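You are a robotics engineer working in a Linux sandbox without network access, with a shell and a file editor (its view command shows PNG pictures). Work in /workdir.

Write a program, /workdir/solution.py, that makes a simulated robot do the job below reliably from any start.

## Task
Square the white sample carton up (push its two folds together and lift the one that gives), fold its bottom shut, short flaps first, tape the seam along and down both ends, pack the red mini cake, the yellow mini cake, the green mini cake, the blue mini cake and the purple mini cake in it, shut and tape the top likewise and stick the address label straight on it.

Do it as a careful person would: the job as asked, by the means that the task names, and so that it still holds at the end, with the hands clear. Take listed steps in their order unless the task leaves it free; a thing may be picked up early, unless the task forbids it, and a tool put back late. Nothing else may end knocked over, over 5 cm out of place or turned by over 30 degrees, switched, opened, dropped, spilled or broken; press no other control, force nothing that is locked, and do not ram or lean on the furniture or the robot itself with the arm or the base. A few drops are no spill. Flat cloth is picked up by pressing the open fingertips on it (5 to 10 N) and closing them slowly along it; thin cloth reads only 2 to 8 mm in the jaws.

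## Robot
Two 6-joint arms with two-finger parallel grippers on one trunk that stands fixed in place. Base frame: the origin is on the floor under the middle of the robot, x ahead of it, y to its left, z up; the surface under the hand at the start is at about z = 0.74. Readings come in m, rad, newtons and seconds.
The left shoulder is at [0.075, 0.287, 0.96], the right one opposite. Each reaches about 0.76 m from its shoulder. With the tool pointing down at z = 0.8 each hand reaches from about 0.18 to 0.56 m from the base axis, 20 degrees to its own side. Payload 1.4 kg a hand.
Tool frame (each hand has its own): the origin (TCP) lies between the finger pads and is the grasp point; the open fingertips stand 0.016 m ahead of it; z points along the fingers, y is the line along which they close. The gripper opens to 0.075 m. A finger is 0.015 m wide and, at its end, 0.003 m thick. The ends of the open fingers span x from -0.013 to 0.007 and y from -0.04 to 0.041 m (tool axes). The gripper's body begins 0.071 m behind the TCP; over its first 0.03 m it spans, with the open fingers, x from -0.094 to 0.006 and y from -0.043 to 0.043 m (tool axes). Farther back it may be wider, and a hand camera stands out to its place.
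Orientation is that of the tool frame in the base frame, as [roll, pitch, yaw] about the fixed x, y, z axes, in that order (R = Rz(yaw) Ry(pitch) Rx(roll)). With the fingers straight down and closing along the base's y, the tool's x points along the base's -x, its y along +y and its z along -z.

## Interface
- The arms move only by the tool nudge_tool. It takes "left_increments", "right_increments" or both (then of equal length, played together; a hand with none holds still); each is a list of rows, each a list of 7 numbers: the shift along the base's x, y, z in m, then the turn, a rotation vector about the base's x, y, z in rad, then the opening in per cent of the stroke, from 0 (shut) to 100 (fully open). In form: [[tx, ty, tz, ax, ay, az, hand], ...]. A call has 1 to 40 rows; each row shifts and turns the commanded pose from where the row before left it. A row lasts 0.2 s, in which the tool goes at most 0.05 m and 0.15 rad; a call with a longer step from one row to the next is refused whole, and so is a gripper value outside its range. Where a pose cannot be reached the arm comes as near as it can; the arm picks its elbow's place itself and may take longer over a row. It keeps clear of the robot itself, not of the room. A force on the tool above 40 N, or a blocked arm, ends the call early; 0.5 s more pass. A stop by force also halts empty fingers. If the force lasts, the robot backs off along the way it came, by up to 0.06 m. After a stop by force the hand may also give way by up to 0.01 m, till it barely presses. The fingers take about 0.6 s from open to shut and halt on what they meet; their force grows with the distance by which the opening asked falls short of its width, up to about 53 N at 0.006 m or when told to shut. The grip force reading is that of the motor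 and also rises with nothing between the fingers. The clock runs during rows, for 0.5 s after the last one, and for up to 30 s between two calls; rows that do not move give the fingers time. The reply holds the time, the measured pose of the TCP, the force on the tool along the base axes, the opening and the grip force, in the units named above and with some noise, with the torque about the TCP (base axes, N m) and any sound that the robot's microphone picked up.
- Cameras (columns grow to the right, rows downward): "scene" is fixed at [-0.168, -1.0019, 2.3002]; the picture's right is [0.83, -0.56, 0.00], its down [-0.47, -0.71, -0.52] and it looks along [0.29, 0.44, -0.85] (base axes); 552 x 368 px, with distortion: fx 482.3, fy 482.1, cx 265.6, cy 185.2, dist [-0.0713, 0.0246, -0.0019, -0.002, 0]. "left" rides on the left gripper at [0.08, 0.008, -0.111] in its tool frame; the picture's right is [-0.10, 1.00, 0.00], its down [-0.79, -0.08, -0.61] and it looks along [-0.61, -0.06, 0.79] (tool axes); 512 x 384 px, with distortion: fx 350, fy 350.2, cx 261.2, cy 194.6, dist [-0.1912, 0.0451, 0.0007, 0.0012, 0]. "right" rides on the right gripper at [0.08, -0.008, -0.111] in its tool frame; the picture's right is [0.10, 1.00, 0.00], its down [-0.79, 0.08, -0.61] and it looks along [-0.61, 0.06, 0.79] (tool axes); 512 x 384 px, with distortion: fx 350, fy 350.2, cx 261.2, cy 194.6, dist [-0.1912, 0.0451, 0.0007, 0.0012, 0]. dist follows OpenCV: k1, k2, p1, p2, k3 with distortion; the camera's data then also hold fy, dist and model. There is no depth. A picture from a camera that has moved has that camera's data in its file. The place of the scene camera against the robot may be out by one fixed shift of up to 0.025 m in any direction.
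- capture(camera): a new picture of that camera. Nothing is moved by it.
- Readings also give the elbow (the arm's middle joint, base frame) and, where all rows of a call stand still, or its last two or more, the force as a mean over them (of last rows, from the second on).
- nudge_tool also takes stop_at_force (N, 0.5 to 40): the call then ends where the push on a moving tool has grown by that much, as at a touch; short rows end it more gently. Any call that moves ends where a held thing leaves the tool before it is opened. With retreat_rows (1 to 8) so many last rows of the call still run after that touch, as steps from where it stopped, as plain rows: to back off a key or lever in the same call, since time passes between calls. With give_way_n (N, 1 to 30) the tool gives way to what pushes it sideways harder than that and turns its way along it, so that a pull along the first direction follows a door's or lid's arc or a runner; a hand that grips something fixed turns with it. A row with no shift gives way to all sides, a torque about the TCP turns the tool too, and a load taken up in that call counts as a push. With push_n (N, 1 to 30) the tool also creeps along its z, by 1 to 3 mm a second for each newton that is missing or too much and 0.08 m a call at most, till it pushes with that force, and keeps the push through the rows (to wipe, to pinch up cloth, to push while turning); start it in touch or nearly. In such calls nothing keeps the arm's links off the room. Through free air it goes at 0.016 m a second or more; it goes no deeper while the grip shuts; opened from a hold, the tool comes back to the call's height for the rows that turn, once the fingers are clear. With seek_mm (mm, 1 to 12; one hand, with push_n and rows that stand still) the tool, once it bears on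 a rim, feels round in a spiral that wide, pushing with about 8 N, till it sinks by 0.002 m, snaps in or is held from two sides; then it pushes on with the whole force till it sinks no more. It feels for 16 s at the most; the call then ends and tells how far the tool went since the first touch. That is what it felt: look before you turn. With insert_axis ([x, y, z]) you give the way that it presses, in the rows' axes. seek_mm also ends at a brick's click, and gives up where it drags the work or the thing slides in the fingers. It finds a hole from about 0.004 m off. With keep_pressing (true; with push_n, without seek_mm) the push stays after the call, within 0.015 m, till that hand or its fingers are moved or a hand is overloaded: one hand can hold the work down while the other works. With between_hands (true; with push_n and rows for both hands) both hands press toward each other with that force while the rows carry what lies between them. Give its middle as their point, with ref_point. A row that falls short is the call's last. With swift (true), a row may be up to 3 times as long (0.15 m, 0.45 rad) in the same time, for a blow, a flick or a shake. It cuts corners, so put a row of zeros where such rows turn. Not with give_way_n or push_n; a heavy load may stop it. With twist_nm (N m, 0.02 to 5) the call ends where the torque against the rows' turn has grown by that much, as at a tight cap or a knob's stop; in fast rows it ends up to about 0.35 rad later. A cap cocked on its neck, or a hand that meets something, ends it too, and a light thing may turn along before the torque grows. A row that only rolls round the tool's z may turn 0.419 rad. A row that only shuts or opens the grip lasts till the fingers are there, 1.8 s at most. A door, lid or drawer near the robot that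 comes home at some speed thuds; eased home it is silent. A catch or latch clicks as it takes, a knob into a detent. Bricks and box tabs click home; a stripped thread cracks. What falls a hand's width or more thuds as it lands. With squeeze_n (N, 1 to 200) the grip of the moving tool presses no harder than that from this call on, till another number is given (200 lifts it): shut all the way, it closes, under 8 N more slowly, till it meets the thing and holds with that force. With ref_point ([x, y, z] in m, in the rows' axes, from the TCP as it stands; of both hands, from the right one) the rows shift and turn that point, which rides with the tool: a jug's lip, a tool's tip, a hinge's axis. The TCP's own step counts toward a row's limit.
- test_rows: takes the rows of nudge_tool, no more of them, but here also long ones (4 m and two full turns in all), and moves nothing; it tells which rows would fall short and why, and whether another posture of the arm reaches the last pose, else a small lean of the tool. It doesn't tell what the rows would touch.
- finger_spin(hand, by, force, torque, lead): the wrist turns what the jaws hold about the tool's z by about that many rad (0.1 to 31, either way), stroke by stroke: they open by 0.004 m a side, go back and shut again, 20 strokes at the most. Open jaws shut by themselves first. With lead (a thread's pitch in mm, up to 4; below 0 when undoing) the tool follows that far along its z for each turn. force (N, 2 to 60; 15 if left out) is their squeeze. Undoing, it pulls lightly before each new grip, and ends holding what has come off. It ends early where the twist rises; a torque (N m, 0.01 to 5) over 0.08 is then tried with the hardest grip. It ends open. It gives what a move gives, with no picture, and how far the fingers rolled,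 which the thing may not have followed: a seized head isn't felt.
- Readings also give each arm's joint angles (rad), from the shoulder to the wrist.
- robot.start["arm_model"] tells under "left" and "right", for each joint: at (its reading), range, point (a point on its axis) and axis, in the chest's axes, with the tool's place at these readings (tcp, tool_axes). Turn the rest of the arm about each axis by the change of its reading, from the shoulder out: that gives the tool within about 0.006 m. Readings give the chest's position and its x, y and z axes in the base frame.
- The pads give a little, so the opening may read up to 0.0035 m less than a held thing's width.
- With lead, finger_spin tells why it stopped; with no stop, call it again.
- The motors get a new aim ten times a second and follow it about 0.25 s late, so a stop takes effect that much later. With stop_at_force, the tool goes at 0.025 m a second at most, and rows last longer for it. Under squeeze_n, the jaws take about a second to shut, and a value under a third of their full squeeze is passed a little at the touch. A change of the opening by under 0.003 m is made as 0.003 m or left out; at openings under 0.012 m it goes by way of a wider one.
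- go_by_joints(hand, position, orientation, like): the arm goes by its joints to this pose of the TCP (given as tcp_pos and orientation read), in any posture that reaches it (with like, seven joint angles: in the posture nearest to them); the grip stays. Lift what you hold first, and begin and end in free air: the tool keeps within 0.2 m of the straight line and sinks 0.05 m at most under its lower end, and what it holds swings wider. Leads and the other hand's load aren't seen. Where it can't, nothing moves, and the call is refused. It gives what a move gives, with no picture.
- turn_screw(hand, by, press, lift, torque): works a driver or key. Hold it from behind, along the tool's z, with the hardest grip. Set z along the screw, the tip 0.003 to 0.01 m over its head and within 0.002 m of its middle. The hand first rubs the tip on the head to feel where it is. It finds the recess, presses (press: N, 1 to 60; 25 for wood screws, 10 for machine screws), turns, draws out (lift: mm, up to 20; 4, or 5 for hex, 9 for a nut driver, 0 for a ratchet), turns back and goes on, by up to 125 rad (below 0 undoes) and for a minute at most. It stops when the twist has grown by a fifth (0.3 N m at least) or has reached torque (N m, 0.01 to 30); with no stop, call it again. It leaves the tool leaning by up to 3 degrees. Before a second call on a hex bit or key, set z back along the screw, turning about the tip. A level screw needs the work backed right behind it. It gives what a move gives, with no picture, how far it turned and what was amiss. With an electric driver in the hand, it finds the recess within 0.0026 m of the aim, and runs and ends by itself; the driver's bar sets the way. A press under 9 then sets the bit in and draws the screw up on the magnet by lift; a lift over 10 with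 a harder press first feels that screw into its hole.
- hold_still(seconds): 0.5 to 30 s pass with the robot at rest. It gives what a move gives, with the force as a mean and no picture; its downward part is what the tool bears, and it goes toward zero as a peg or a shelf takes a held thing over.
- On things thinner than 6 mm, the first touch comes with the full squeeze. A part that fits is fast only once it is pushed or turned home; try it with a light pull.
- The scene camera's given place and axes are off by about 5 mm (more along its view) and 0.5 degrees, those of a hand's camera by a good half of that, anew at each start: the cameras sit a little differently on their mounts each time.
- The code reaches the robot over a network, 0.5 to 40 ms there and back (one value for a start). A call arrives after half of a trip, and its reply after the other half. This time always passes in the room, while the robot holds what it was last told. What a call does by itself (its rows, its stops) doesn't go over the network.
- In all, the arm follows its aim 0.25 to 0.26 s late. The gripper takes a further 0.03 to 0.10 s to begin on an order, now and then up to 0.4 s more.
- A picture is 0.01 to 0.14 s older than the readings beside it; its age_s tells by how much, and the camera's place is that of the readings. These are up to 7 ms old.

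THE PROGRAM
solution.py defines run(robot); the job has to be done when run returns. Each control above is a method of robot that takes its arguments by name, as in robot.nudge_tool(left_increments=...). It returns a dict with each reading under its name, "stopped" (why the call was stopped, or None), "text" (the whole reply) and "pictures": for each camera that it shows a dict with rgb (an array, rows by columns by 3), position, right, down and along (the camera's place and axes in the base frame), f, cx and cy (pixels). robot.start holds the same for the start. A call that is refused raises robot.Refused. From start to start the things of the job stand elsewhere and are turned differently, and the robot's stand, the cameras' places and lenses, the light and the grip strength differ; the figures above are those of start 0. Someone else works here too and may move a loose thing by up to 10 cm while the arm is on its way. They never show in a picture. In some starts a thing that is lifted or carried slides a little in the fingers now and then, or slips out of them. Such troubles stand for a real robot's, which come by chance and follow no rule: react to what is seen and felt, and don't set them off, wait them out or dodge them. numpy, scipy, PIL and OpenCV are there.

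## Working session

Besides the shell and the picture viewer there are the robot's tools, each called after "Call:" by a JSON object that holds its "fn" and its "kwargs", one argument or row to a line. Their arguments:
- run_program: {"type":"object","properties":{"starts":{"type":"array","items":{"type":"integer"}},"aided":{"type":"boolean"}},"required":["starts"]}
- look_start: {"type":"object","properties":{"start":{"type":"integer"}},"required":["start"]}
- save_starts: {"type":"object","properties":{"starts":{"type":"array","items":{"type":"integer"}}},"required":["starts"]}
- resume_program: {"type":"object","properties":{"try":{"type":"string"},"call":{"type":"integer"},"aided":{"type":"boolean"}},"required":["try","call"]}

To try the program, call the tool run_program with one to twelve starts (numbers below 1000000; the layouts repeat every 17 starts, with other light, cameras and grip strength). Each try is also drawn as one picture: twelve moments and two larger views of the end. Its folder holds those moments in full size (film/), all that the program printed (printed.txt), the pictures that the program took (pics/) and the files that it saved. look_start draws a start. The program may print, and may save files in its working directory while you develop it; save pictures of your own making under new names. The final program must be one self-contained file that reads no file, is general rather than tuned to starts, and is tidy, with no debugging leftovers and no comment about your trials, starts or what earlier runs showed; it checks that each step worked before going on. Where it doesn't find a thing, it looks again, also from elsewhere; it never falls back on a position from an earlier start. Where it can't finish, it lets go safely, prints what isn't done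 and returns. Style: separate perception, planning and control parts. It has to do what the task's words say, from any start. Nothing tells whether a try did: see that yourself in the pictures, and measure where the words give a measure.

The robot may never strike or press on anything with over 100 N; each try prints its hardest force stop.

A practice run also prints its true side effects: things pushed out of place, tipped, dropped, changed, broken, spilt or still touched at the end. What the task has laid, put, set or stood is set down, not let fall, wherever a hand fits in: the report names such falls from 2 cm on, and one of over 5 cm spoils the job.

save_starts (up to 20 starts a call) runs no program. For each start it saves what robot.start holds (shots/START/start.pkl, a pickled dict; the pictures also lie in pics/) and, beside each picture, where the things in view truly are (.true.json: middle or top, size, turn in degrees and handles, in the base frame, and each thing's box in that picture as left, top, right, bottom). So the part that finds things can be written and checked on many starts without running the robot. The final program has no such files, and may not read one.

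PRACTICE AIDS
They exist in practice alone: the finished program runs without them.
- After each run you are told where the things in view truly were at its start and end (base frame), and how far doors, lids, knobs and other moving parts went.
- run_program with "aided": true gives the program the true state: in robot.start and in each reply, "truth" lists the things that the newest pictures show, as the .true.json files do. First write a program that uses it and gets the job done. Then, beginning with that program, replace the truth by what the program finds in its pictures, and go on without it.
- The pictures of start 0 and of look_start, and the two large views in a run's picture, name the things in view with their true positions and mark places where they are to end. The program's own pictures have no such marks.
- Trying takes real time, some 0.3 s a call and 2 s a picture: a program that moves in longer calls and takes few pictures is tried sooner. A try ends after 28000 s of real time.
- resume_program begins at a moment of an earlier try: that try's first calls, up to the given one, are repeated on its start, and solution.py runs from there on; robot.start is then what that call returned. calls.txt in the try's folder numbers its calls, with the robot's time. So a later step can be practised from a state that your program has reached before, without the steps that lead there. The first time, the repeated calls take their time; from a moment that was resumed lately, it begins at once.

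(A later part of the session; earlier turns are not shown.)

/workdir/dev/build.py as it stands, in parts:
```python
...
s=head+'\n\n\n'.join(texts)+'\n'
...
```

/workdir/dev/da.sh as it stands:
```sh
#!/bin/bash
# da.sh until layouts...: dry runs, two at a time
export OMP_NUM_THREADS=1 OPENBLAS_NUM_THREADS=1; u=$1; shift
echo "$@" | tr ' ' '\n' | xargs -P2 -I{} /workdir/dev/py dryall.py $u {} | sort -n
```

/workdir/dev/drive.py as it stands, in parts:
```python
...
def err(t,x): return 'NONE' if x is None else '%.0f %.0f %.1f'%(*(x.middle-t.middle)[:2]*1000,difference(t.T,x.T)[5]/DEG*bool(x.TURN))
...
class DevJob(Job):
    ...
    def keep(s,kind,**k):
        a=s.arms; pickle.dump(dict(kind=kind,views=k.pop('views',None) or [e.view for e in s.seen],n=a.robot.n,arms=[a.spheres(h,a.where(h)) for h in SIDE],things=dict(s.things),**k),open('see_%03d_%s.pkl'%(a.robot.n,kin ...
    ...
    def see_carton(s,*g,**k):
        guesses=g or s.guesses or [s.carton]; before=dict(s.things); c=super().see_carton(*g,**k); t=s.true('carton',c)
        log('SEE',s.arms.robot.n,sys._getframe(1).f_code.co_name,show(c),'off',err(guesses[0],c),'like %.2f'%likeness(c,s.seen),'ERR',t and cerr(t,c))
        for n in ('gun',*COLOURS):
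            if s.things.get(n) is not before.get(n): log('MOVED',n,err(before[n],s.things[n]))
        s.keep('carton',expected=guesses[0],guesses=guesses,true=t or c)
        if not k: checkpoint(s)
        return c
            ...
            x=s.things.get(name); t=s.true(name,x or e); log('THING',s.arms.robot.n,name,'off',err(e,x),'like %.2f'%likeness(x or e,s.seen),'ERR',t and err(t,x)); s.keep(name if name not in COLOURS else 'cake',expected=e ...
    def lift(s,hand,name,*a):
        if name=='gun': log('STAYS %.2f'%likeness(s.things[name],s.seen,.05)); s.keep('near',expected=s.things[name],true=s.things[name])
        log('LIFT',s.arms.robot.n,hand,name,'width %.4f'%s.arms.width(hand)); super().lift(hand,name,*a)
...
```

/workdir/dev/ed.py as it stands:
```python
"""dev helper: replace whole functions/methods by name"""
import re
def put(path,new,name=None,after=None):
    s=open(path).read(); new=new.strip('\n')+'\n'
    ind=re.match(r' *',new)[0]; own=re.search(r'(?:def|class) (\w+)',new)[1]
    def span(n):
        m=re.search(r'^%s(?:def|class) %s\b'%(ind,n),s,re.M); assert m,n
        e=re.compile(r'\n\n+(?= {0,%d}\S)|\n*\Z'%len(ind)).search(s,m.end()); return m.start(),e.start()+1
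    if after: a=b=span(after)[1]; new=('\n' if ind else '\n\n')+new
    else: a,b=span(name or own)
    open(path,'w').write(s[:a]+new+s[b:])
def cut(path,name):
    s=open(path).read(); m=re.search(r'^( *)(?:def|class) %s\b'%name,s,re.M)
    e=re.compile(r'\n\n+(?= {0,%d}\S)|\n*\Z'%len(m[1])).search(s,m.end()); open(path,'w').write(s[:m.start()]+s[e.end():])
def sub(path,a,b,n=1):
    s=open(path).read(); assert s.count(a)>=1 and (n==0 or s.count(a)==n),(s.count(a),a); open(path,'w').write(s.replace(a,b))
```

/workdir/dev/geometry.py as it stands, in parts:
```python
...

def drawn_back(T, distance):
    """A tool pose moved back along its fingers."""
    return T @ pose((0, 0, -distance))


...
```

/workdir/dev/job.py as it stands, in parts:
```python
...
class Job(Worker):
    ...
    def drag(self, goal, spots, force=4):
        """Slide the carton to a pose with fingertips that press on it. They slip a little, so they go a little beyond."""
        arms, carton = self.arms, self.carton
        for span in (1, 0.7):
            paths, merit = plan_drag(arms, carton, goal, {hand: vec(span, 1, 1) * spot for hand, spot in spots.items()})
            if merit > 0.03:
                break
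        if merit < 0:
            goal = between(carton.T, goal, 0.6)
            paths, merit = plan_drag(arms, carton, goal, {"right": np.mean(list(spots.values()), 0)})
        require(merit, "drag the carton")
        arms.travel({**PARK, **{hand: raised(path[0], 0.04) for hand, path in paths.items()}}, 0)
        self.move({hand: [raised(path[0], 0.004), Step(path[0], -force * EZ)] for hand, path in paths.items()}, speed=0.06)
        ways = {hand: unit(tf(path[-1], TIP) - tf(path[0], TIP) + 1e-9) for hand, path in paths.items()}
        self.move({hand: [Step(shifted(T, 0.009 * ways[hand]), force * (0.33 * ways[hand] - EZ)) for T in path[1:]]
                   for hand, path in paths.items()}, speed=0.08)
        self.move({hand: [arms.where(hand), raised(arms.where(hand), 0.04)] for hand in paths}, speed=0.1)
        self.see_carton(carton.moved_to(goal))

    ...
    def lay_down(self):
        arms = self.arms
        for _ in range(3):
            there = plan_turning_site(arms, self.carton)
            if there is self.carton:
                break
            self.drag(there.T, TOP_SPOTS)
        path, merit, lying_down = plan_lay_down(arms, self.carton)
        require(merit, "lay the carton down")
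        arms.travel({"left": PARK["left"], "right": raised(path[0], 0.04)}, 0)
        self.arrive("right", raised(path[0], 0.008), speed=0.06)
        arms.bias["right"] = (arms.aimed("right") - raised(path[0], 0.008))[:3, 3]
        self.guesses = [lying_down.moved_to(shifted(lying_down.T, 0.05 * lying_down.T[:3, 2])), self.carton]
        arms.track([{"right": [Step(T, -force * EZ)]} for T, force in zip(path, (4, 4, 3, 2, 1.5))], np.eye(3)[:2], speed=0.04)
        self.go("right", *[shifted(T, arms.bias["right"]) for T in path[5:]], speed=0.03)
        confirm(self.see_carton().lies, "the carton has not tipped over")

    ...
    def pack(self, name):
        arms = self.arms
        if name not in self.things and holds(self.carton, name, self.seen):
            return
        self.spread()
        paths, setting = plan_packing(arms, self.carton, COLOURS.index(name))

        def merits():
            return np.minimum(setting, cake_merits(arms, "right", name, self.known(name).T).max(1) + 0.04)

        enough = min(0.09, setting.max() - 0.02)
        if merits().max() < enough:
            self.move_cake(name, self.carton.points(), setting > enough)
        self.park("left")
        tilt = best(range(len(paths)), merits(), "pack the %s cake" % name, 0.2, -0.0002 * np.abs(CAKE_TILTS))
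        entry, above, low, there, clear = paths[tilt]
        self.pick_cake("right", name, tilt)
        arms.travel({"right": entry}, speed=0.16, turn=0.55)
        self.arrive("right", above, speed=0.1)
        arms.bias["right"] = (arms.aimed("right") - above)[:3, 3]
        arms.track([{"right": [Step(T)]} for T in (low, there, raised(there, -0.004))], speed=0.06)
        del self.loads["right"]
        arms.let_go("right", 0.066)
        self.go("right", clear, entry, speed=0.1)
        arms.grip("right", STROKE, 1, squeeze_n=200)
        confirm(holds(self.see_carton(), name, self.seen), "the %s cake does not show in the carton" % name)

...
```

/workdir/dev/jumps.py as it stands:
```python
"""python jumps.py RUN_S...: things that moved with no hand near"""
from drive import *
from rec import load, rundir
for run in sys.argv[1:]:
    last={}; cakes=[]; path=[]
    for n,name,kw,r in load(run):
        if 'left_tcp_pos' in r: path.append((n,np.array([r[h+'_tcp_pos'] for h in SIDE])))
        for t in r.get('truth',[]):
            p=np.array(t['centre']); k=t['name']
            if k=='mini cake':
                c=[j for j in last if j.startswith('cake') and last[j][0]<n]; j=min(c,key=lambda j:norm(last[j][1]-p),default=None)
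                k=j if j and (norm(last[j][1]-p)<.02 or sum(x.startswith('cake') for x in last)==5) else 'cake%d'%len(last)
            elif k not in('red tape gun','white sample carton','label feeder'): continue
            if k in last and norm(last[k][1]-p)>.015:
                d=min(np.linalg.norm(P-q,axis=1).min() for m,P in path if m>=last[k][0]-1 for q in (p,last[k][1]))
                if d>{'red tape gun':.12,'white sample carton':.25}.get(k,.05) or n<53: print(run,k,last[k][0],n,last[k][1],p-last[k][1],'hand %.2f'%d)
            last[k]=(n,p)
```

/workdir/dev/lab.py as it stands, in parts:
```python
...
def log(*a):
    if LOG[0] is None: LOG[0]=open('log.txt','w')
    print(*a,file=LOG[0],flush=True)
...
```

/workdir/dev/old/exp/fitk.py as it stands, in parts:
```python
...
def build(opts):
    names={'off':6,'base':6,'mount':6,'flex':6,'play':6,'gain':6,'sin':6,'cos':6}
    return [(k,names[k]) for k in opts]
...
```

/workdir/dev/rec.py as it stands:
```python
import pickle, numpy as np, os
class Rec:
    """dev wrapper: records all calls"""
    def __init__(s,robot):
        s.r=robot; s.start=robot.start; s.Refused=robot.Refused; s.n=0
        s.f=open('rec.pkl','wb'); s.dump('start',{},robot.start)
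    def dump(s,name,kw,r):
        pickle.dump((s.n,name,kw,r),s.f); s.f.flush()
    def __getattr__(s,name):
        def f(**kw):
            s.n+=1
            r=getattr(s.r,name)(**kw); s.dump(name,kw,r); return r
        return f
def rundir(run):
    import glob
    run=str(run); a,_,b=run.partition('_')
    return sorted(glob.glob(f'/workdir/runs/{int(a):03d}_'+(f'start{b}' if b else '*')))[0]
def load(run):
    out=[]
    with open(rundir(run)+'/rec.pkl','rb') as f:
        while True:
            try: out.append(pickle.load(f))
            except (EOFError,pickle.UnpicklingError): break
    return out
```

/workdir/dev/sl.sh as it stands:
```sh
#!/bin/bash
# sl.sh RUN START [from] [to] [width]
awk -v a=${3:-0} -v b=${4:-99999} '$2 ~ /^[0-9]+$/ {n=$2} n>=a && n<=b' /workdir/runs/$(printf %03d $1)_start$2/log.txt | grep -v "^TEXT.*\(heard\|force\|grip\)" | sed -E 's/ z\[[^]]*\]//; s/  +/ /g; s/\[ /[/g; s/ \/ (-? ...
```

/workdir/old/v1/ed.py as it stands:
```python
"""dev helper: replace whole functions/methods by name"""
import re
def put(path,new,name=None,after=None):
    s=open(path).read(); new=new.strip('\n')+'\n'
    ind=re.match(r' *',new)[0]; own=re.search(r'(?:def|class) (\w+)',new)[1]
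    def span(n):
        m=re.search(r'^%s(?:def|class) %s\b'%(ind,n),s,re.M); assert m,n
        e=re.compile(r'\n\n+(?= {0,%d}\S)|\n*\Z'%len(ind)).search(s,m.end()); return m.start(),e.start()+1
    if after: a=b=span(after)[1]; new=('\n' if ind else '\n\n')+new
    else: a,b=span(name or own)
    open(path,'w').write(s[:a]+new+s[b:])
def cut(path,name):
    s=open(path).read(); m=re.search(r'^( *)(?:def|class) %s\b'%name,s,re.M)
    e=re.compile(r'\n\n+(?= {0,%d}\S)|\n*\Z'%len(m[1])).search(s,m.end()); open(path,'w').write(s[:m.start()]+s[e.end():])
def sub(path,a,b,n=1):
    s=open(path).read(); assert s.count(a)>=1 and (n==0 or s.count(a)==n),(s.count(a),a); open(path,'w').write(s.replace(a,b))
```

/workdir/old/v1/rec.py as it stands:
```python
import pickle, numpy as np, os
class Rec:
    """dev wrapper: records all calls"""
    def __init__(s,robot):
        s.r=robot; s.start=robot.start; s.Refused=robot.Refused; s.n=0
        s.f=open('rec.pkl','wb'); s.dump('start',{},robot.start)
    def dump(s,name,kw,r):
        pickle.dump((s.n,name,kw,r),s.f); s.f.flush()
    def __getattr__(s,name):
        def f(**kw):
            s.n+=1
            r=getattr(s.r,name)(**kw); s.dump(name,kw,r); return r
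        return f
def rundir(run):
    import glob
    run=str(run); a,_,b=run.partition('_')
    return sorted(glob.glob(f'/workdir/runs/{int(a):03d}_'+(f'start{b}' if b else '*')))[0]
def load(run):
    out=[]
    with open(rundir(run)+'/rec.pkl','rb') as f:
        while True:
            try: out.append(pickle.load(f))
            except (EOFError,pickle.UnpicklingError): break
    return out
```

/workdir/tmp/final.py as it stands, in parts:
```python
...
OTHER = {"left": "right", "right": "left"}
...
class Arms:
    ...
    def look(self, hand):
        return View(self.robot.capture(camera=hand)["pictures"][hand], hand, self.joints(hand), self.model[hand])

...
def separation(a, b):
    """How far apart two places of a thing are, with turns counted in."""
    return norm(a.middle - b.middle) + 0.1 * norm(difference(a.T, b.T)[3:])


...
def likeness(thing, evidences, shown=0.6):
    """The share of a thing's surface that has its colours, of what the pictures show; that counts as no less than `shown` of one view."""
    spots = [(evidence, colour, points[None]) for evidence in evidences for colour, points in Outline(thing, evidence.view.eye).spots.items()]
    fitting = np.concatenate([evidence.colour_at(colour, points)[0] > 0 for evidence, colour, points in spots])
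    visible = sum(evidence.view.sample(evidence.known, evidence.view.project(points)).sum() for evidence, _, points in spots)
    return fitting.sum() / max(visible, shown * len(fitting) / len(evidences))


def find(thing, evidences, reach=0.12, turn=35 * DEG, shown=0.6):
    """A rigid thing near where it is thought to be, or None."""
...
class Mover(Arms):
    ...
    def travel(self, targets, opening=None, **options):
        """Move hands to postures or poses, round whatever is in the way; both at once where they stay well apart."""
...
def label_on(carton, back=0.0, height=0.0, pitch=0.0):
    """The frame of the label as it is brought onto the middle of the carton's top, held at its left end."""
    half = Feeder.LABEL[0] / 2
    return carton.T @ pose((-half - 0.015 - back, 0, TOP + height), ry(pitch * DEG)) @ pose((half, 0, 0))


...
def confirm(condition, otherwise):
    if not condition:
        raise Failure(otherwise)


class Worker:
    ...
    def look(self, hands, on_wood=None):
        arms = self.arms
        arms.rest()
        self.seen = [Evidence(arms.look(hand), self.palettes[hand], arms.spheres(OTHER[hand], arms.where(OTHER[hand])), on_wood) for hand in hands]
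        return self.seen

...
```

```bash
cd /workdir/dev; sed -i "s/for t in r.get('truth',\[\]):/for t in [t for t in r.get('truth',[]) if 'centre' in t]:/" jumps.py; ./py jumps.py $(ls -d ../runs/06[789]_* | sed -E 's/.*\/0([0-9]+)_start/\1_/') 2>&1 | tail -40
```

```text
69_104 cake1 467 468 [0.385 0.06  0.76 ] [-0.083 -0.018  0.   ] hand 0.14
69_104 cake3 530 531 [ 0.357 -0.176  0.767] [-0.025 -0.021  0.   ] hand 0.12
69_104 cake1 530 531 [ 0.452 -0.185  0.766] [-0.166 -0.084  0.001] hand 0.17
69_104 cake5 530 531 [ 0.43  -0.133  0.767] [-0.055 -0.102 -0.001] hand 0.13
69_104 cake3 531 532 [ 0.332 -0.197  0.767] [ 0.003 -0.017  0.   ] hand 0.11
69_104 cake1 531 532 [ 0.286 -0.269  0.767] [ 0.001 -0.015  0.   ] hand 0.18
69_104 cake5 531 532 [ 0.375 -0.235  0.766] [ 0.002 -0.017  0.   ] hand 0.15
69_104 cake5 532 533 [ 0.377 -0.252  0.766] [-0.042 -0.009  0.011] hand 0.16
69_104 cake1 532 533 [ 0.287 -0.284  0.767] [ 0.036 -0.021  0.037] hand 0.19
69_104 cake3 532 533 [ 0.335 -0.214  0.767] [ 0.055 -0.063  0.009] hand 0.12
69_104 cake5 535 536 [ 0.336 -0.274  0.778] [-0.004 -0.024 -0.011] hand 0.20
69_104 cake1 535 536 [ 0.327 -0.316  0.81 ] [-0.006 -0.034 -0.043] hand 0.24
69_104 cake3 535 536 [ 0.392 -0.287  0.777] [-0.004 -0.024 -0.011] hand 0.23
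69_104 cake1 547 548 [ 0.32  -0.353  0.767] [-0.018 -0.006  0.   ] hand 0.16
69_104 cake5 547 548 [ 0.331 -0.302  0.767] [-0.044 -0.108  0.   ] hand 0.12
69_104 cake3 547 548 [ 0.387 -0.315  0.766] [-0.031 -0.062  0.   ] hand 0.11
69_104 cake2 587 588 [ 0.379 -0.23   0.76 ] [0.072 0.098 0.008] hand 0.16
69_104 cake4 587 588 [0.385 0.06  0.76 ] [ 0.021 -0.22   0.008] hand 0.19
69_104 cake3 587 588 [ 0.356 -0.378  0.766] [0.124 0.197 0.   ] hand 0.13
69_104 cake1 587 588 [ 0.302 -0.359  0.767] [ 0.197  0.258 -0.007] hand 0.15
69_104 cake5 587 588 [ 0.287 -0.41   0.767] [ 0.098  0.47  -0.007] hand 0.16
69_110 cake4 557 558 [0.499 0.063 0.77 ] [-0.089 -0.033 -0.01 ] hand 0.10
69_110 cake4 578 579 [0.41 0.03 0.76] [-0.089 -0.027  0.   ] hand 0.10
69_110 cake0 578 579 [0.499 0.063 0.77 ] [-0.089 -0.033 -0.01 ] hand 0.09
69_110 cake4 650 651 [ 0.392 -0.22   0.766] [0.074 0.039 0.   ] hand 0.29
69_110 cake4 678 679 [ 0.451 -0.262  0.767] [ 0.015  0.081 -0.001] hand 0.29
69_110 cake3 792 793 [ 0.43  -0.136  0.767] [0.012 0.011 0.   ] hand 0.11
69_110 cake2 792 793 [ 0.36  -0.182  0.767] [0.008 0.016 0.   ] hand 0.09
69_110 cake3 801 802 [ 0.443 -0.125  0.767] [-0.016 -0.003  0.   ] hand 0.15
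69_110 cake2 801 802 [ 0.368 -0.164  0.767] [-0.012 -0.01   0.   ] hand 0.14
```

```bash
cd /workdir/dev; cat > /tmp/e3.py <<'E'
from ed import *
put('worker.py','''    def carton_has_moved(self, hand):
        """A glance from a hand that has come to the carton; in doubt, the other hand goes to measure it anew."""
        expected = self.carton
        found = find(expected, self.look([hand]), shown=0.2)
        if found and separation(found, expected) < 0.02:
            return False
        return separation(self.see_carton(hands=[OTHER[hand]]), expected) > 0.02
''',after='see_carton')
sub('job.py','''        arms.travel({"right": entry}, speed=0.16, turn=0.55)
''','''        arms.travel({"right": entry}, speed=0.16, turn=0.55)
        confirm(not self.carton_has_moved("right"), "the carton has been moved")
''')
sub('job.py','''        arms, carton = self.arms, self.carton
        arms.travel({"left": label_on(carton, 0, 0.1) @ grip}, speed=0.12, turn=0.4)
''','''        arms = self.arms
        for _ in range(3):
            carton = self.carton
            arms.travel({"left": label_on(carton, 0, 0.1) @ grip}, speed=0.12, turn=0.4)
            if not self.carton_has_moved("left"):
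                break
''')
sub('drive.py','''    def lift(s,''','''    def carton_has_moved(s,hand):
        e=s.carton; n=s.arms.robot.n; r=super().carton_has_moved(hand)
        if s.arms.robot.n==n+2: x=find(e,s.seen,shown=.2); log('GLANCE',n,err(e,x),'like %.2f'%likeness(x,s.seen,.2)); s.keep('glance',expected=e,true=e)
        return r
    def lift(s,''')
E
./py /tmp/e3.py; LOW=.02 ./da.sh - 3; ./go.sh - "" 7
```

```text
                                                                     ~~~~~~^^^
                        ^^^^^^
                        ~~~~~~~~^^^^^^
                ~~~~~^^^^^^^
              ~~~^^^^^^^^^^^^^^^^^^^^^^^^^^^^^^^^^^^^^^^^^^^^^^^^^^^^^^^^^^^^^^^^^^^^^^^^^^^^^^^^
    d=Dry(pickle.load(open('/workdir/shots/3/start.pkl','rb'))); job=DryJob(d); job.things.update(what); job.stage=1; job.arms.swing({h:[PARK[h]] for h in SIDE})
    job,out,t=dry(L,until,float(os.environ.get('NOISE',0)),k+int(os.environ.get('SEED',0)),False)
    self.arms = Mover(robot)
    self.base = shifted(turned(np.eye(4), expm(self.errors[9:12]), arm_base(hand)), self.errors[6:9])
    self.model = {hand: ArmModel(hand) for hand in SIDE}
    super().__init__(robot)
    super().__init__(robot)
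    ~~~~~~~~~~~~~~~~^^^^^^^
    ~~~~~~~~~~~~~~~~^^^^^^^
  File "/workdir/dev/control.py", line 49, in __init__
  File "/workdir/dev/dry.py", line 52, in dry
  File "/workdir/dev/dryall.py", line 7, in <module>
  File "/workdir/dev/geometry.py", line 205, in __init__
  File "/workdir/dev/job.py", line 14, in __init__
  File "/workdir/dev/mover.py", line 12, in __init__
  File "/workdir/dev/worker.py", line 28, in __init__
NameError: name 'turned' is not defined
Traceback (most recent call last):
def run(robot): drive.run(robot,None,None,7)
```

Call:
{"fn": "run_program", "kwargs": {
  "starts": [120,124],
  "aided": true
}}

```text
start 120: the program crashed; ended at 0 s after 0 calls; force stops 0; side effects: none; picture: runs/070_start120/film.png
truly, at the start (base frame, m): white sample carton middle [0.523, -0.15, 0.742], turned -87.0 degrees; mini cake middle [0.572, 0.284, 0.76], turned 4.0 degrees; white sample carton inside top [0.479, -0.153, 0.828], turned -87.0 degrees; mini cake middle [0.436, 0.159, 0.76], turned -23.0 degrees; mini cake middle [0.446, 0.062, 0.76], turned -95.0 degrees; mini cake middle [0.595, 0.198, 0.76], turned -27.0 degrees; mini cake middle [0.588, 0.035, 0.76], turned -5.0 degrees; address label middle [0.712, 0.004, 0.815], turned -69.0 degrees; white sample carton left bottom flap middle [0.431, -0.12, 0.749], turned to 0.0 degrees (shut 90.0, open 0.0); white sample carton front bottom flap middle [0.429, -0.155, 0.742], turned to 0.0 degrees (shut 90.0, open 0.0); white sample carton left wall middle [0.521, -0.115, 0.749], turned to 2.0 degrees (shut 90.0, open 0.0); white sample carton back bottom flap middle [0.439, -0.325, 0.752], turned to 0.0 degrees (shut 90.0, open 0.0); white sample carton left top flap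 middle [0.611, -0.11, 0.749], turned to 0.0 degrees (shut 90.0, open 0.0); white sample carton front top flap middle [0.617, -0.145, 0.742], turned to 0.0 degrees (shut 90.0, open 0.0); white sample carton back wall middle [0.533, -0.32, 0.752], turned to 178.0 degrees (shut 90.0, open 0.0); white sample carton back top flap middle [0.626, -0.314, 0.752], turned to 0.0 degrees (shut 90.0, open 0.0)
truly, at the end (base frame, m): white sample carton middle [0.523, -0.15, 0.742], turned -87.0 degrees; mini cake middle [0.572, 0.284, 0.76], turned 4.0 degrees; white sample carton inside top [0.479, -0.153, 0.828], turned -87.0 degrees; mini cake middle [0.436, 0.159, 0.76], turned -23.0 degrees; mini cake middle [0.446, 0.062, 0.76], turned -95.0 degrees; mini cake middle [0.595, 0.198, 0.76], turned -27.0 degrees; mini cake middle [0.588, 0.035, 0.76], turned -5.0 degrees; address label middle [0.712, 0.004, 0.815], turned -69.0 degrees; white sample carton left bottom flap middle [0.431, -0.12, 0.749], turned to 0.0 degrees (shut 90.0, open 0.0); white sample carton front bottom flap middle [0.429, -0.155, 0.742], turned to 0.0 degrees (shut 90.0, open 0.0); white sample carton left wall middle [0.521, -0.115, 0.749], turned to 2.0 degrees (shut 90.0, open 0.0); white sample carton back bottom flap middle [0.439, -0.325, 0.752], turned to 0.0 degrees (shut 90.0, open 0.0); white sample carton left top flap middle [0.611, -0.11, 0.749], turned to 0.0 degrees (shut 90.0, open 0.0); white sample carton front top flap middle [0.617, -0.145, 0.742], turned to 0.0 degrees (shut 90.0, open 0.0); white sample carton back wall middle [0.533, -0.32, 0.752], turned to 178.0 degrees (shut 90.0, open 0.0); white sample carton back top flap middle [0.626, -0.314, 0.752], turned to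 0.0 degrees (shut 90.0, open 0.0)
truly, parts that move: white sample carton left bottom flap turns from 90 (shut) to 0 (open) degrees: 0 at the start, 0 to 0 on the way, 0 at the end; white sample carton front bottom flap turns from 90 (shut) to 0 (open) degrees: 0 at the start, 0 to 0 on the way, 0 at the end; white sample carton left wall turns from 90 (shut) to 0 (open) degrees: 2 at the start, 2 to 2 on the way, 2 at the end; white sample carton back bottom flap turns from 90 (shut) to 0 (open) degrees: 0 at the start, 0 to 0 on the way, 0 at the end; white sample carton left top flap turns from 90 (shut) to 0 (open) degrees: 0 at the start, 0 to 0 on the way, 0 at the end; white sample carton front top flap turns from 90 (shut) to 0 (open) degrees: 0 at the start, 0 to 0 on the way, 0 at the end; white sample carton back wall turns from 90 (shut) to 0 (open) degrees: 178 at the start, 178 to 178 on the way, 178 at the end; white sample carton back top flap turns from 90 (shut) to 0 (open) degrees: 0 at the start, 0 to 0 on the way, 0 at the end
Traceback (most recent call last):
  File "solution.py", line 4, in run
    def run(robot): drive.run(robot,None,None,7)
                    ~~~~~~~~~^^^^^^^^^^^^^^^^^^^
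  File "/workdir/dev/drive.py", line 109, in run
    else: job=DevJob(lab)
              ~~~~~~^^^^^
  File "/workdir/dev/job.py", line 14, in __init__
    super().__init__(robot)
    ~~~~~~~~~~~~~~~~^^^^^^^
  File "/workdir/dev/worker.py", line 28, in __init__
    self.arms = Mover(robot)
                ~~~~~^^^^^^^
  File "/workdir/dev/mover.py", line 12, in __init__
    super().__init__(robot)
    ~~~~~~~~~~~~~~~~^^^^^^^
  File "/workdir/dev/control.py", line 49, in __init__
    self.model = {hand: ArmModel(hand) for hand in SIDE}
                        ~~~~~~~~^^^^^^
  File "/workdir/dev/geometry.py", line 205, in __init__
    self.base = shifted(turned(np.eye(4), expm(self.errors[9:12]), arm_base(hand)), self.errors[6:9])
                        ^^^^^^
NameError: name 'turned' is not defined

start 124: the program crashed; ended at 0 s after 0 calls; force stops 0; side effects: none; picture: runs/070_start124/film.png
truly, at the start (base frame, m): mini cake middle [0.39, 0.066, 0.76], turned 1.0 degrees; white sample carton inside top [0.507, -0.232, 0.828], turned -110.0 degrees; mini cake middle [0.657, 0.17, 0.76], turned 126.0 degrees; mini cake middle [0.385, -0.093, 0.76], turned -87.0 degrees; mini cake middle [0.557, 0.041, 0.76], turned -45.0 degrees; mini cake middle [0.519, -0.05, 0.76], turned 107.0 degrees; address label middle [0.673, -0.009, 0.815], turned -82.0 degrees; white sample carton front bottom flap middle [0.46, -0.215, 0.742], turned to 0.0 degrees (shut 90.0, open 0.0); white sample carton left bottom flap middle [0.476, -0.183, 0.749], turned to 0.0 degrees (shut 90.0, open 0.0); white sample carton back bottom flap middle [0.403, -0.375, 0.752], turned to 0.0 degrees (shut 90.0, open 0.0); white sample carton left wall middle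 [0.561, -0.214, 0.749], turned to 2.0 degrees (shut 90.0, open 0.0); white sample carton right bottom flap middle [0.395, -0.41, 0.745], turned to -0.0 degrees (shut 90.0, open 0.0); white sample carton back wall middle [0.492, -0.407, 0.752], turned to 178.0 degrees (shut 90.0, open 0.0); white sample carton right wall middle [0.48, -0.44, 0.745], turned to 2.0 degrees (shut 90.0, open 0.0); white sample carton left top flap middle [0.645, -0.244, 0.749], turned to 0.0 degrees (shut 90.0, open 0.0); white sample carton front top flap middle [0.637, -0.278, 0.742], turned to 0.0 degrees (shut 90.0, open 0.0)
truly, at the end (base frame, m): mini cake middle [0.39, 0.066, 0.76], turned 1.0 degrees; white sample carton inside top [0.507, -0.232, 0.828], turned -110.0 degrees; mini cake middle [0.657, 0.17, 0.76], turned 126.0 degrees; mini cake middle [0.385, -0.093, 0.76], turned -87.0 degrees; mini cake middle [0.557, 0.041, 0.76], turned -45.0 degrees; mini cake middle [0.519, -0.05, 0.76], turned 107.0 degrees; address label middle [0.673, -0.009, 0.815], turned -82.0 degrees; white sample carton front bottom flap middle [0.46, -0.215, 0.742], turned to 0.0 degrees (shut 90.0, open 0.0); white sample carton left bottom flap middle [0.476, -0.183, 0.749], turned to 0.0 degrees (shut 90.0, open 0.0); white sample carton back bottom flap middle [0.403, -0.375, 0.752], turned to 0.0 degrees (shut 90.0, open 0.0); white sample carton left wall middle [0.561, -0.214, 0.749], turned to 2.0 degrees (shut 90.0, open 0.0); white sample carton right bottom flap middle [0.395, -0.41, 0.745], turned to -0.0 degrees (shut 90.0, open 0.0); white sample carton back wall middle [0.492, -0.407, 0.752], turned to 178.0 degrees (shut 90.0, open 0.0); white sample carton right wall middle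 [0.48, -0.44, 0.745], turned to 2.0 degrees (shut 90.0, open 0.0); white sample carton left top flap middle [0.645, -0.244, 0.749], turned to 0.0 degrees (shut 90.0, open 0.0); white sample carton front top flap middle [0.637, -0.278, 0.742], turned to 0.0 degrees (shut 90.0, open 0.0)
truly, parts that move: white sample carton front bottom flap turns from 90 (shut) to 0 (open) degrees: 0 at the start, 0 to 0 on the way, 0 at the end; white sample carton left bottom flap turns from 90 (shut) to 0 (open) degrees: 0 at the start, 0 to 0 on the way, 0 at the end; white sample carton back bottom flap turns from 90 (shut) to 0 (open) degrees: 0 at the start, 0 to 0 on the way, 0 at the end; white sample carton left wall turns from 90 (shut) to 0 (open) degrees: 2 at the start, 2 to 2 on the way, 2 at the end; white sample carton right bottom flap turns from 90 (shut) to 0 (open) degrees: -0 at the start, -0 to -0 on the way, -0 at the end; white sample carton back wall turns from 90 (shut) to 0 (open) degrees: 178 at the start, 178 to 178 on the way, 178 at the end; white sample carton right wall turns from 90 (shut) to 0 (open) degrees: 2 at the start, 2 to 2 on the way, 2 at the end; white sample carton left top flap turns from 90 (shut) to 0 (open) degrees: 0 at the start, 0 to 0 on the way, 0 at the end
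Traceback (most recent call last):
  File "solution.py", line 4, in run
    def run(robot): drive.run(robot,None,None,7)
                    ~~~~~~~~~^^^^^^^^^^^^^^^^^^^
  File "/workdir/dev/drive.py", line 109, in run
    else: job=DevJob(lab)
              ~~~~~~^^^^^
  File "/workdir/dev/job.py", line 14, in __init__
    super().__init__(robot)
    ~~~~~~~~~~~~~~~~^^^^^^^
  File "/workdir/dev/worker.py", line 28, in __init__
    self.arms = Mover(robot)
                ~~~~~^^^^^^^
  File "/workdir/dev/mover.py", line 12, in __init__
    super().__init__(robot)
    ~~~~~~~~~~~~~~~~^^^^^^^
  File "/workdir/dev/control.py", line 49, in __init__
    self.model = {hand: ArmModel(hand) for hand in SIDE}
                        ~~~~~~~~^^^^^^
  File "/workdir/dev/geometry.py", line 205, in __init__
    self.base = shifted(turned(np.eye(4), expm(self.errors[9:12]), arm_base(hand)), self.errors[6:9])
                        ^^^^^^
NameError: name 'turned' is not defined
```

```bash
cd /workdir/dev; cat > /tmp/e4.py <<'E'
from ed import *
import re
s=open('lab.py').read(); m=re.search(r'def turned\(.*?\n\n\n',s,re.S); open('lab.py','w').write(s.replace(m[0],''))
put('geometry.py',m[0],after='drawn_back')
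E
./py /tmp/e4.py; LOW=.02 ./da.sh - 3 | cut -c1-200; ./py build.py
```

```text
3 gun [ 0.46 -0.62] 13 carton [ 0.37 -0.21] -87 975s 
unused: []
twice: set() lines 2751 longest 156
```

Call:
{"fn": "run_program", "kwargs": {
  "starts": [120,124],
  "aided": true
}}

```text
start 120: the program ran to its end; ended at 1486 s after 795 calls; force stops 0; side effects: none; picture: runs/071_start120/film.png
truly, at the start (base frame, m): white sample carton middle [0.523, -0.15, 0.742], turned -87.0 degrees; mini cake middle [0.572, 0.284, 0.76], turned 4.0 degrees; white sample carton inside top [0.479, -0.153, 0.828], turned -87.0 degrees; mini cake middle [0.436, 0.159, 0.76], turned -23.0 degrees; mini cake middle [0.446, 0.062, 0.76], turned -95.0 degrees; mini cake middle [0.595, 0.198, 0.76], turned -27.0 degrees; mini cake middle [0.588, 0.035, 0.76], turned -5.0 degrees; address label middle [0.712, 0.004, 0.815], turned -69.0 degrees; white sample carton left bottom flap middle [0.431, -0.12, 0.749], turned to 0.0 degrees (shut 90.0, open 0.0); white sample carton front bottom flap middle [0.429, -0.155, 0.742], turned to 0.0 degrees (shut 90.0, open 0.0); white sample carton left wall middle [0.521, -0.115, 0.749], turned to 2.0 degrees (shut 90.0, open 0.0); white sample carton back bottom flap middle [0.439, -0.325, 0.752], turned to 0.0 degrees (shut 90.0, open 0.0); white sample carton left top flap middle [0.611, -0.11, 0.749], turned to 0.0 degrees (shut 90.0, open 0.0); white sample carton front top flap middle [0.617, -0.145, 0.742], turned to 0.0 degrees (shut 90.0, open 0.0); white sample carton back wall middle [0.533, -0.32, 0.752], turned to 178.0 degrees (shut 90.0, open 0.0); white sample carton back top flap middle [0.626, -0.314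, 0.752], turned to 0.0 degrees (shut 90.0, open 0.0)
truly, at the end (base frame, m): white sample carton middle [0.518, -0.17, 0.792], turned -53.0 degrees; address label middle [0.436, -0.215, 0.845], turned -146.0 degrees; white sample carton back top flap middle [0.415, -0.25, 0.843], turned to 90.2 degrees (shut 90.0, open 0.0); white sample carton back wall middle [0.38, -0.276, 0.792], turned to 90.7 degrees (shut 90.0, open 0.0); white sample carton right top flap middle [0.496, -0.286, 0.839], turned to 90.0 degrees (shut 90.0, open 0.0); white sample carton left top flap middle [0.402, -0.16, 0.839], turned to 90.0 degrees (shut 90.0, open 0.0); white sample carton right wall middle [0.522, -0.321, 0.792], turned to 89.3 degrees (shut 90.0, open 0.0); white sample carton front top flap middle [0.483, -0.196, 0.843], turned to 90.2 degrees (shut 90.0, open 0.0)
truly, parts that move: white sample carton left bottom flap turns from 90 (shut) to 0 (open) degrees: 0 at the start, 0 to 103.6 on the way, 89.7 at the end; white sample carton front bottom flap turns from 90 (shut) to 0 (open) degrees: 0 at the start, -53 to 90.3 on the way, 90 at the end; white sample carton left wall turns from 90 (shut) to 0 (open) degrees: 2 at the start, 2 to 135 on the way, 89.3 at the end; white sample carton back bottom flap turns from 90 (shut) to 0 (open) degrees: 0 at the start, -52.6 to 90.3 on the way, 90 at the end; white sample carton left top flap turns from 90 (shut) to 0 (open) degrees: 0 at the start, 0 to 101.7 on the way, 90 at the end; white sample carton front top flap turns from 90 (shut) to 0 (open) degrees: 0 at the start, -43.2 to 90.3 on the way, 90.2 at the end; white sample carton back wall turns from 90 (shut) to 0 (open) degrees: 178 at the start, 45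 to 178 on the way, 90.7 at the end; white sample carton back top flap turns from 90 (shut) to 0 (open) degrees: 0 at the start, -52.8 to 90.3 on the way, 90.2 at the end
Trouble: an arm was stopped: stopped in row 1 (right hand): the held thing left the tool; the commanded pose is now the measured one.
reached end

start 124: the program ran to its end; ended at 1669 s after 942 calls; force stops 0; side effects: none; picture: runs/071_start124/film.png
truly, at the start (base frame, m): mini cake middle [0.39, 0.066, 0.76], turned 1.0 degrees; white sample carton inside top [0.507, -0.232, 0.828], turned -110.0 degrees; mini cake middle [0.657, 0.17, 0.76], turned 126.0 degrees; mini cake middle [0.385, -0.093, 0.76], turned -87.0 degrees; mini cake middle [0.557, 0.041, 0.76], turned -45.0 degrees; mini cake middle [0.519, -0.05, 0.76], turned 107.0 degrees; address label middle [0.673, -0.009, 0.815], turned -82.0 degrees; white sample carton front bottom flap middle [0.46, -0.215, 0.742], turned to 0.0 degrees (shut 90.0, open 0.0); white sample carton left bottom flap middle [0.476, -0.183, 0.749], turned to 0.0 degrees (shut 90.0, open 0.0); white sample carton back bottom flap middle [0.403, -0.375, 0.752], turned to 0.0 degrees (shut 90.0, open 0.0); white sample carton left wall middle [0.561, -0.214, 0.749], turned to 2.0 degrees (shut 90.0, open 0.0); white sample carton right bottom flap middle [0.395, -0.41, 0.745], turned to -0.0 degrees (shut 90.0, open 0.0); white sample carton back wall middle [0.492, -0.407, 0.752], turned to 178.0 degrees (shut 90.0, open 0.0); white sample carton right wall middle [0.48, -0.44, 0.745], turned to 2.0 degrees (shut 90.0, open 0.0); white sample carton left top flap middle [0.645, -0.244, 0.749], turned to 0.0 degrees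 (shut 90.0, open 0.0); white sample carton front top flap middle [0.637, -0.278, 0.742], turned to 0.0 degrees (shut 90.0, open 0.0)
truly, at the end (base frame, m): white sample carton middle [0.516, -0.171, 0.792], turned -53.0 degrees; address label middle [0.439, -0.215, 0.845], turned -145.0 degrees; white sample carton back top flap middle [0.414, -0.253, 0.843], turned to 90.2 degrees (shut 90.0, open 0.0); white sample carton back wall middle [0.38, -0.279, 0.792], turned to 91.6 degrees (shut 90.0, open 0.0); white sample carton right top flap middle [0.494, -0.289, 0.839], turned to 90.0 degrees (shut 90.0, open 0.0); white sample carton left top flap middle [0.402, -0.161, 0.839], turned to 90.0 degrees (shut 90.0, open 0.0); white sample carton right wall middle [0.521, -0.323, 0.792], turned to 88.4 degrees (shut 90.0, open 0.0); white sample carton front top flap middle [0.481, -0.197, 0.843], turned to 90.2 degrees (shut 90.0, open 0.0)
truly, parts that move: white sample carton front bottom flap turns from 90 (shut) to 0 (open) degrees: 0 at the start, -53.6 to 90.3 on the way, 90 at the end; white sample carton left bottom flap turns from 90 (shut) to 0 (open) degrees: 0 at the start, 0 to 103.1 on the way, 89.7 at the end; white sample carton back bottom flap turns from 90 (shut) to 0 (open) degrees: 0 at the start, -52.3 to 90.3 on the way, 90 at the end; white sample carton left wall turns from 90 (shut) to 0 (open) degrees: 2 at the start, 2 to 135 on the way, 88.4 at the end; white sample carton right bottom flap turns from 90 (shut) to 0 (open) degrees: -0 at the start, -5.9 to 151.8 on the way, 89.7 at the end; white sample carton back wall turns from 90 (shut) to 0 (open) degrees: 178 at the start, 45 to 178 on the way, 91.6 at the end; white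 sample carton right wall turns from 90 (shut) to 0 (open) degrees: 2 at the start, 2 to 135 on the way, 88.4 at the end; white sample carton left top flap turns from 90 (shut) to 0 (open) degrees: 0 at the start, 0 to 101.7 on the way, 90 at the end
Trouble: an arm was stopped: stopped in row 1 (right hand): the held thing left the tool; the commanded pose is now the measured one.
Trouble: the tape does not run along the seam and down both ends.
Trouble: the tape does not run along the seam and down both ends.
Trouble: the right hand has missed the flap.
reached end
```

```bash
cd /workdir/dev; ./sl.sh 71 120 0 9999 130 | grep -v "^LIFT\|^THING.* off -\?[0-3] -\?[0-3] \|^STAYS"
```

```text
MISFIT .31
FOUND gun [.61 -.53] [2 3 -0.2] carton [.53 -.24] [5 -0 0.6] feeder [.73 .01] [1 3 0.0] red [.57 .28] [1 -0 0.0] yellow [.44 .16] 
DONE 51 survey t=43 real=93 cpu=33
59 drag [.453 -.251 .747] -96.2 s86.7 0 0 0 0 off 18 4 3.8 ERR -22 -1 -13.9 sh-1.3 fl 0 0 0 0
80 make_room [.454 -.253 .747] -96.2 s86.7 0 0 0 0 off 1 -2 -0.0
102 lean_over [.462 -.164 .828] -96.2 s-1.3 0 0 -2 0 off -2 3 -0.0
113 stand_up [.414 -.217 .877] -71.9 s8.0 0 0 -2 10 off -36 3 -1.9
DONE 113 upend t=189 real=341 cpu=52
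125 spread [.452 -.217 .877] -58.2 s2.7 2 0 -29 -25 off 2 3 0.8
143 fold_alone [.45 -.213 .877] -57.5 s2.7 2 56 -29 -25 off -2 4 0.8
160 crease [.452 -.216 .877] -59.8 s2.7 2 98 -29 -25 off 2 -3 -2.3
190 fold_far_flap [.448 -.219 .877] -56.7 s1.3 87 90 -29 52 off -4 -3 3.1 like .86
208 fold_alone [.454 -.218 .877] -58.6 s1.3 89 90 52 46 off 6 1 -1.9
219 slide_to [.451 -.221 .877] -53.4 s0.0 89 100 52 46 off 1 -1 -0.4 like .87 ERR -1 -0 0.0 sh-0.8 fl 1 11 0 -0
228 hold_long_flaps [.45 -.219 .877] -53.0 s0.0 90 90 90 90 off -1 2 0.4
THING 231 gun off 3 4 1.2
243rip 244rip 249rip 250rip 251rip 255rip 256rip, rip 257rip 258rip 263rip 264rip 266rip 268snap 
283 tape [.451 -.222 .877] -52.6 s0.0 90 90 90 90 off 1 -3 0.4 like .79
TAPE 1.00 .048 .048 True
DONE 286 bottom t=530 real=962 cpu=87
294 drag [.416 -.344 .877] -82.8 s0.0 90 90 90 90 off 11 -14 -0.8 like .79
302 drag [.405 -.329 .877] -84.3 s0.0 90 90 90 90 off 0 1 -2.3 like .76
316 lay_down [.553 -.31 .829] -78.9 s0.0 2 0 4 0 off -26 2 5.3
327 stand_up [.425 -.232 .792] -73.1 s-1.3 2 0 0 8 off -25 -12 -3.1
339 spread [.451 -.22 .792] -59.4 s-1.3 2 0 -27 -21 off 1 0 -0.4
DONE 339 turn t=692 real=1218 cpu=144
THING 360 red off 5 3 0.0
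372 carton_has_moved [.454 -.218 .792] -57.9 s1.3 6 0 -31 -21 off 3 2 1.5 like .86
384 pack [.45 -.22 .792] -59.4 s-1.3 4 0 -29 -21 off -4 -2 -1.5
DONE 384 red t=773 real=1352 cpu=154
415 carton_has_moved [.449 -.222 .792] -59.0 s0.0 4 0 -29 -23 off -1 -2 0.4 like .81
427 pack [.449 -.221 .792] -58.2 s0.0 4 0 -29 -19 off -0 1 0.8
DONE 427 yellow t=848 real=1467 cpu=164
444 carton_has_moved [.447 -.223 .792] -59.4 s0.0 0 4 -27 -21 off -2 -2 -1.1 like .82
456 pack [.448 -.226 .792] -59.8 s-1.3 0 4 -27 -21 off 1 -3 -0.4
DONE 456 green t=901 real=1560 cpu=176
486 carton_has_moved [.447 -.223 .792] -59.8 s-1.3 2 12 -27 -21 off -1 3 0.0 like .82 ERR 0 1 -0.7 sh-0.6 fl 1 13 1 1
498 pack [.438 -.222 .792] -59.8 s0.0 2 -2 -29 -21 off -9 1 -0.0 like .88
DONE 498 blue t=973 real=1667 cpu=186
530 carton_has_moved [.44 -.224 .792] -59.0 s0.0 -2 6 -33 -19 off 2 -2 0.8 like .87 ERR 4 -0 0.6 sh0.7 fl -3 7 -5 3
542 pack [.44 -.224 .792] -59.0 s0.0 -2 4 -29 -19 off 0 0 0.0 like .87 ERR 5 -1 0.7 sh0.7 fl -3 5 -1 3
DONE 542 purple t=1050 real=1777 cpu=197
560 fold_alone [.438 -.221 .792] -59.0 s0.0 2 56 -29 -21 off -2 3 -0.0 like .82
TEXT 569 stopped in row 1 (right hand): the held thing left the tool; the commanded pose is now the measured one
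TROUBLE 569 : stopped in row 1 (right hand): the held thing left the tool; the commanded pose is now the measured one < close:283 
RECOVER 570
TEXT 571 stopped in row 1 (right hand): the held thing left the tool; the commanded pose is now the measured one
585 recover [.433 -.22 .792] -60.1 s-1.3 2 80 -29 -19 off -5 1 -1.1 like .84
602 crease [.432 -.22 .792] -60.1 s0.0 2 90 -29 -21 off -1 0 0.0 like .83
633 fold_far_flap [.43 -.224 .792] -59.0 s0.0 89 90 -27 52 off -2 -4 1.1 like .78
651 fold_alone [.44 -.223 .792] -61.7 s-1.3 87 90 50 48 off 10 1 -2.7
662 slide_to [.449 -.223 .792] -53.0 s-1.3 102 88 54 48 off -1 -3 -0.0 like .86 ERR 0 0 0.1 sh-0.6 fl 14 -1 1 0
672 hold_long_flaps [.448 -.221 .792] -53.0 s-1.3 90 90 90 90 off -1 2 0.0
687rip 688rip 693rip 694rip 695rip, rip 699rip 700rip, rip 701rip 702rip 707rip 710rip 712snap 
727 tape [.451 -.223 .792] -53.0 s-1.3 90 90 90 90 off 3 -2 0.0 like .76
TAPE 1.00 .048 .048 True
DONE 730 top t=1380 real=2551 cpu=224
734 stick_label [.45 -.223 .792] -52.6 s-1.3 90 90 90 90 off -1 0 0.4 like .76
751 carton_has_moved [.45 -.221 .792] -52.6 s-1.3 90 90 90 90 off 0 2 0.0 like .75
773 stick_label [.452 -.224 .792] -52.6 s-1.3 90 90 90 90 off 2 -3 0.0 like .85
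DONE 773 label t=1458 real=2720 cpu=226
THING 794 gun off 1 -8 0.6
```

```bash
cd /workdir/dev; ./sl.sh 71 124 0 9999 130 | grep -v "^LIFT\|^THING.* off -\?[0-3] -\?[0-3] \|^STAYS\| pack "
```

```text
MISFIT .25
FOUND gun [0.6 -.64] [1 2 0.0] carton [.53 -.33] [6 1 -0.2] feeder [0.7 -.01] [3 1 0.6] red [.39 .07] [4 1 0.0] yellow [.66 .17] [
DONE 51 survey t=41 real=97 cpu=37
THING 54 green off 2 -4 0.0 ERR 7 -2 0.0
89 drag [.463 -.283 .747] -88.3 s86.7 0 0 0 0 off 4 1 15.7 ERR 5 0 0.0 sh-1.3 fl 0 0 0 0
97 drag [.415 -.259 .747] -89.6 s86.7 0 0 0 0 off 5 -2 0.4
101 make_room [.416 -.259 .747] -89.6 s86.7 0 0 0 0 off 1 0 0.0 ERR 5 1 0.1 sh-1.3 fl 0 0 0 0
123 lean_over [.412 -.166 .828] -90.0 s-1.3 2 0 -2 -2 off -3 6 -0.4
135 stand_up [.439 -.194 .877] -72.3 s14.7 0 0 0 10 off -11 26 -2.3
DONE 135 upend t=217 real=391 cpu=62
165 spread [.448 -.219 .877] -58.6 s2.7 2 0 -27 -27 off -2 1 0.4
183 fold_alone [.449 -.217 .877] -58.2 s1.3 0 60 -29 -27 off 1 2 0.4
TEXT 192 stopped in row 1 (right hand): the held thing left the tool; the commanded pose is now the measured one
TROUBLE 192 : stopped in row 1 (right hand): the held thing left the tool; the commanded pose is now the measured one < close:283 
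RECOVER 193
TEXT 194 stopped in row 1 (right hand): the held thing left the tool; the commanded pose is now the measured one
208 recover [.439 -.217 .877] -59.4 s1.3 2 80 -29 -25 off -10 0 -1.1
225 crease [.445 -.221 .877] -59.8 s2.7 2 102 -29 -25 off 6 -4 -0.4
255 fold_far_flap [.438 -.225 .877] -57.1 s2.7 87 90 -29 50 off -7 -4 2.7 like .86
273 fold_alone [.442 -.221 .877] -59.0 s0.0 87 92 52 48 off 4 4 -1.9 like .88
284 slide_to [.451 -.22 .877] -53.8 s0.0 99 104 50 48 off 1 0 -0.8 ERR 2 0 -0.4 sh0.1 fl 12 14 -1 -1
292 hold_long_flaps [.451 -.217 .877] -54.1 s0.0 90 90 90 90 off -0 3 -0.4
307rip 308rip 309rip 313snap 315rip, rip 321snap 322rip 324snap 
353 tape [.349 -.082 .877] -65.6 s2.7 88 90 52 54 off -102 135 -11.5 like .89
TROUBLE 353 the tape does not run along the seam and down both ends < close:292 confirm:21
RECOVER 354
366 recover [.348 -.082 .877] -65.6 s2.7 92 92 52 54 off -1 0 0.0
377 slide_to [.453 -.212 .877] -55.3 s2.7 92 92 52 54 off 3 8 -2.3
387 hold_long_flaps [.454 -.21 .877] -55.7 s2.7 90 90 90 90 off 1 2 -0.4
THING 390 gun off 5 3 0.6
405rip 406rip 410rip 412rip, rip 416rip 417rip 418rip 419rip 424rip 426rip 429snap 
444 tape [.451 -.213 .877] -54.9 s2.7 90 90 90 90 off -3 -3 0.8 like .75
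TAPE 1.00 .015 .015 False
TROUBLE 444 the tape does not run along the seam and down both ends < close:292 confirm:21
RECOVER 445
457 recover [.45 -.214 .877] -54.9 s2.7 90 90 90 90 off -1 -1 0.0 like .80
TAPE 1.00 .048 .048 True
DONE 460 bottom t=795 real=1454 cpu=121
469 drag [.377 -.25 .877] -79.7 s2.7 90 90 90 90 off -3 -10 2.3 like .79
488 lay_down [.492 -.222 .828] -69.4 s-2.7 0 0 0 0 off -57 -3 10.3
TROUBLE 493 the right hand has missed the flap < turn_over:173 stand_up:139 confirm:21
RECOVER 494
507 recover [.452 -.241 .828] -61.4 s-4.0 -4 -18 -2 0 off -40 -19 8.0 ERR 6 0 -0.2 sh-1.9 fl -4 -18 -3 1
520 stand_up [.422 -.235 .792] -72.7 s-1.3 -4 6 2 8 off -28 -15 -2.7 ERR 5 -5 -0.6 sh0.8 fl -4 6 1 2
533 spread [.444 -.217 .792] -59.4 s-2.7 0 4 -27 -23 off -6 3 -0.4
DONE 533 turn t=954 real=1716 cpu=156
THING 537 red off 7 11 0.0
550 carton_has_moved [.448 -.214 .792] -57.9 s0.0 0 6 -27 -23 off 4 3 1.5 like .84 ERR 6 3 1.6 sh2.1 fl 0 6 1 -1
DONE 564 red t=1011 real=1801 cpu=166
THING 568 yellow off 7 0 0.0 ERR 9 1 0.0
THING 584 yellow off 1 7 0.0 ERR 6 2 -0.0
596 carton_has_moved [.44 -.224 .792] -59.8 s-2.7 -2 4 -29 -23 off 1 -2 -0.4 like .80 ERR 5 -3 0.0 sh-0.6 fl -2 4 -1 -1
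DONE 609 yellow t=1092 real=1914 cpu=178
626 carton_has_moved [.436 -.224 .792] -59.8 s-2.7 0 2 -25 -23 off -2 -3 -0.8 like .84
DONE 638 green t=1144 real=2000 cpu=189
THING 642 blue off 5 -1 0.0 like .83 ERR 6 -0 0.0
670 carton_has_moved [.437 -.223 .792] -59.8 s-2.7 0 4 -25 -21 off 2 -1 -0.4 like .81
DONE 684 blue t=1220 real=2124 cpu=199
700 carton_has_moved [.435 -.223 .792] -59.8 s-1.3 0 4 -27 -21 off 2 -0 0.4 like .89
DONE 714 purple t=1272 real=2210 cpu=210
732 fold_alone [.43 -.222 .792] -58.2 s-2.7 2 56 -27 -21 off -4 1 1.5 like .83
749 crease [.43 -.226 .792] -58.2 s-2.7 2 88 -27 -21 off 0 -4 0.0 like .82
780 fold_far_flap [.428 -.228 .792] -57.5 s-2.7 89 90 -27 52 off -2 -2 0.8 like .82
798 fold_alone [.435 -.228 .792] -60.1 s-1.3 89 88 52 44 off 7 0 -2.7 like .87
810 slide_to [.451 -.22 .792] -53.4 s0.0 89 90 52 44 off 1 0 -0.4 like .85 ERR 5 2 -0.0 sh1.6 fl 1 1 -1 0
818 hold_long_flaps [.451 -.22 .792] -53.0 s0.0 90 90 90 90 off -0 0 0.4 ERR 5 2 0.3 sh1.6 fl 0 0 -0 -0
THING 821 gun off 4 -1 0.0
835rip 836rip 841rip 842rip 843rip, rip 847rip 848rip 849rip 850rip 855rip 856rip 858rip 860snap 
875 tape [.451 -.222 .792] -53.4 s0.0 90 90 90 90 off -0 -2 -0.4 like .75 ERR 5 0 -0.0 sh1.6 fl 0 0 -0 -0
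TAPE 1.00 .048 .048 True
DONE 878 top t=1563 real=2937 cpu=231
882 stick_label [.451 -.221 .792] -53.8 s0.0 90 90 90 90 off 0 1 -0.4 like .74 ERR 5 1 -0.4 sh1.6 fl 0 0 -0 -0
899 carton_has_moved [.451 -.222 .792] -53.0 s0.0 90 90 90 90 off -0 -1 0.8 like .75 ERR 5 1 0.2 sh1.6 fl 0 0 -0 -0
920 stick_label [.453 -.225 .792] -53.0 s0.0 90 90 90 90 off 2 -3 0.0 like .84 ERR 5 -0 0.2 sh1.6 fl 0 0 -0 -0
DONE 920 label t=1638 real=3087 cpu=234
THING 941 gun off 6 -9 1.8
```

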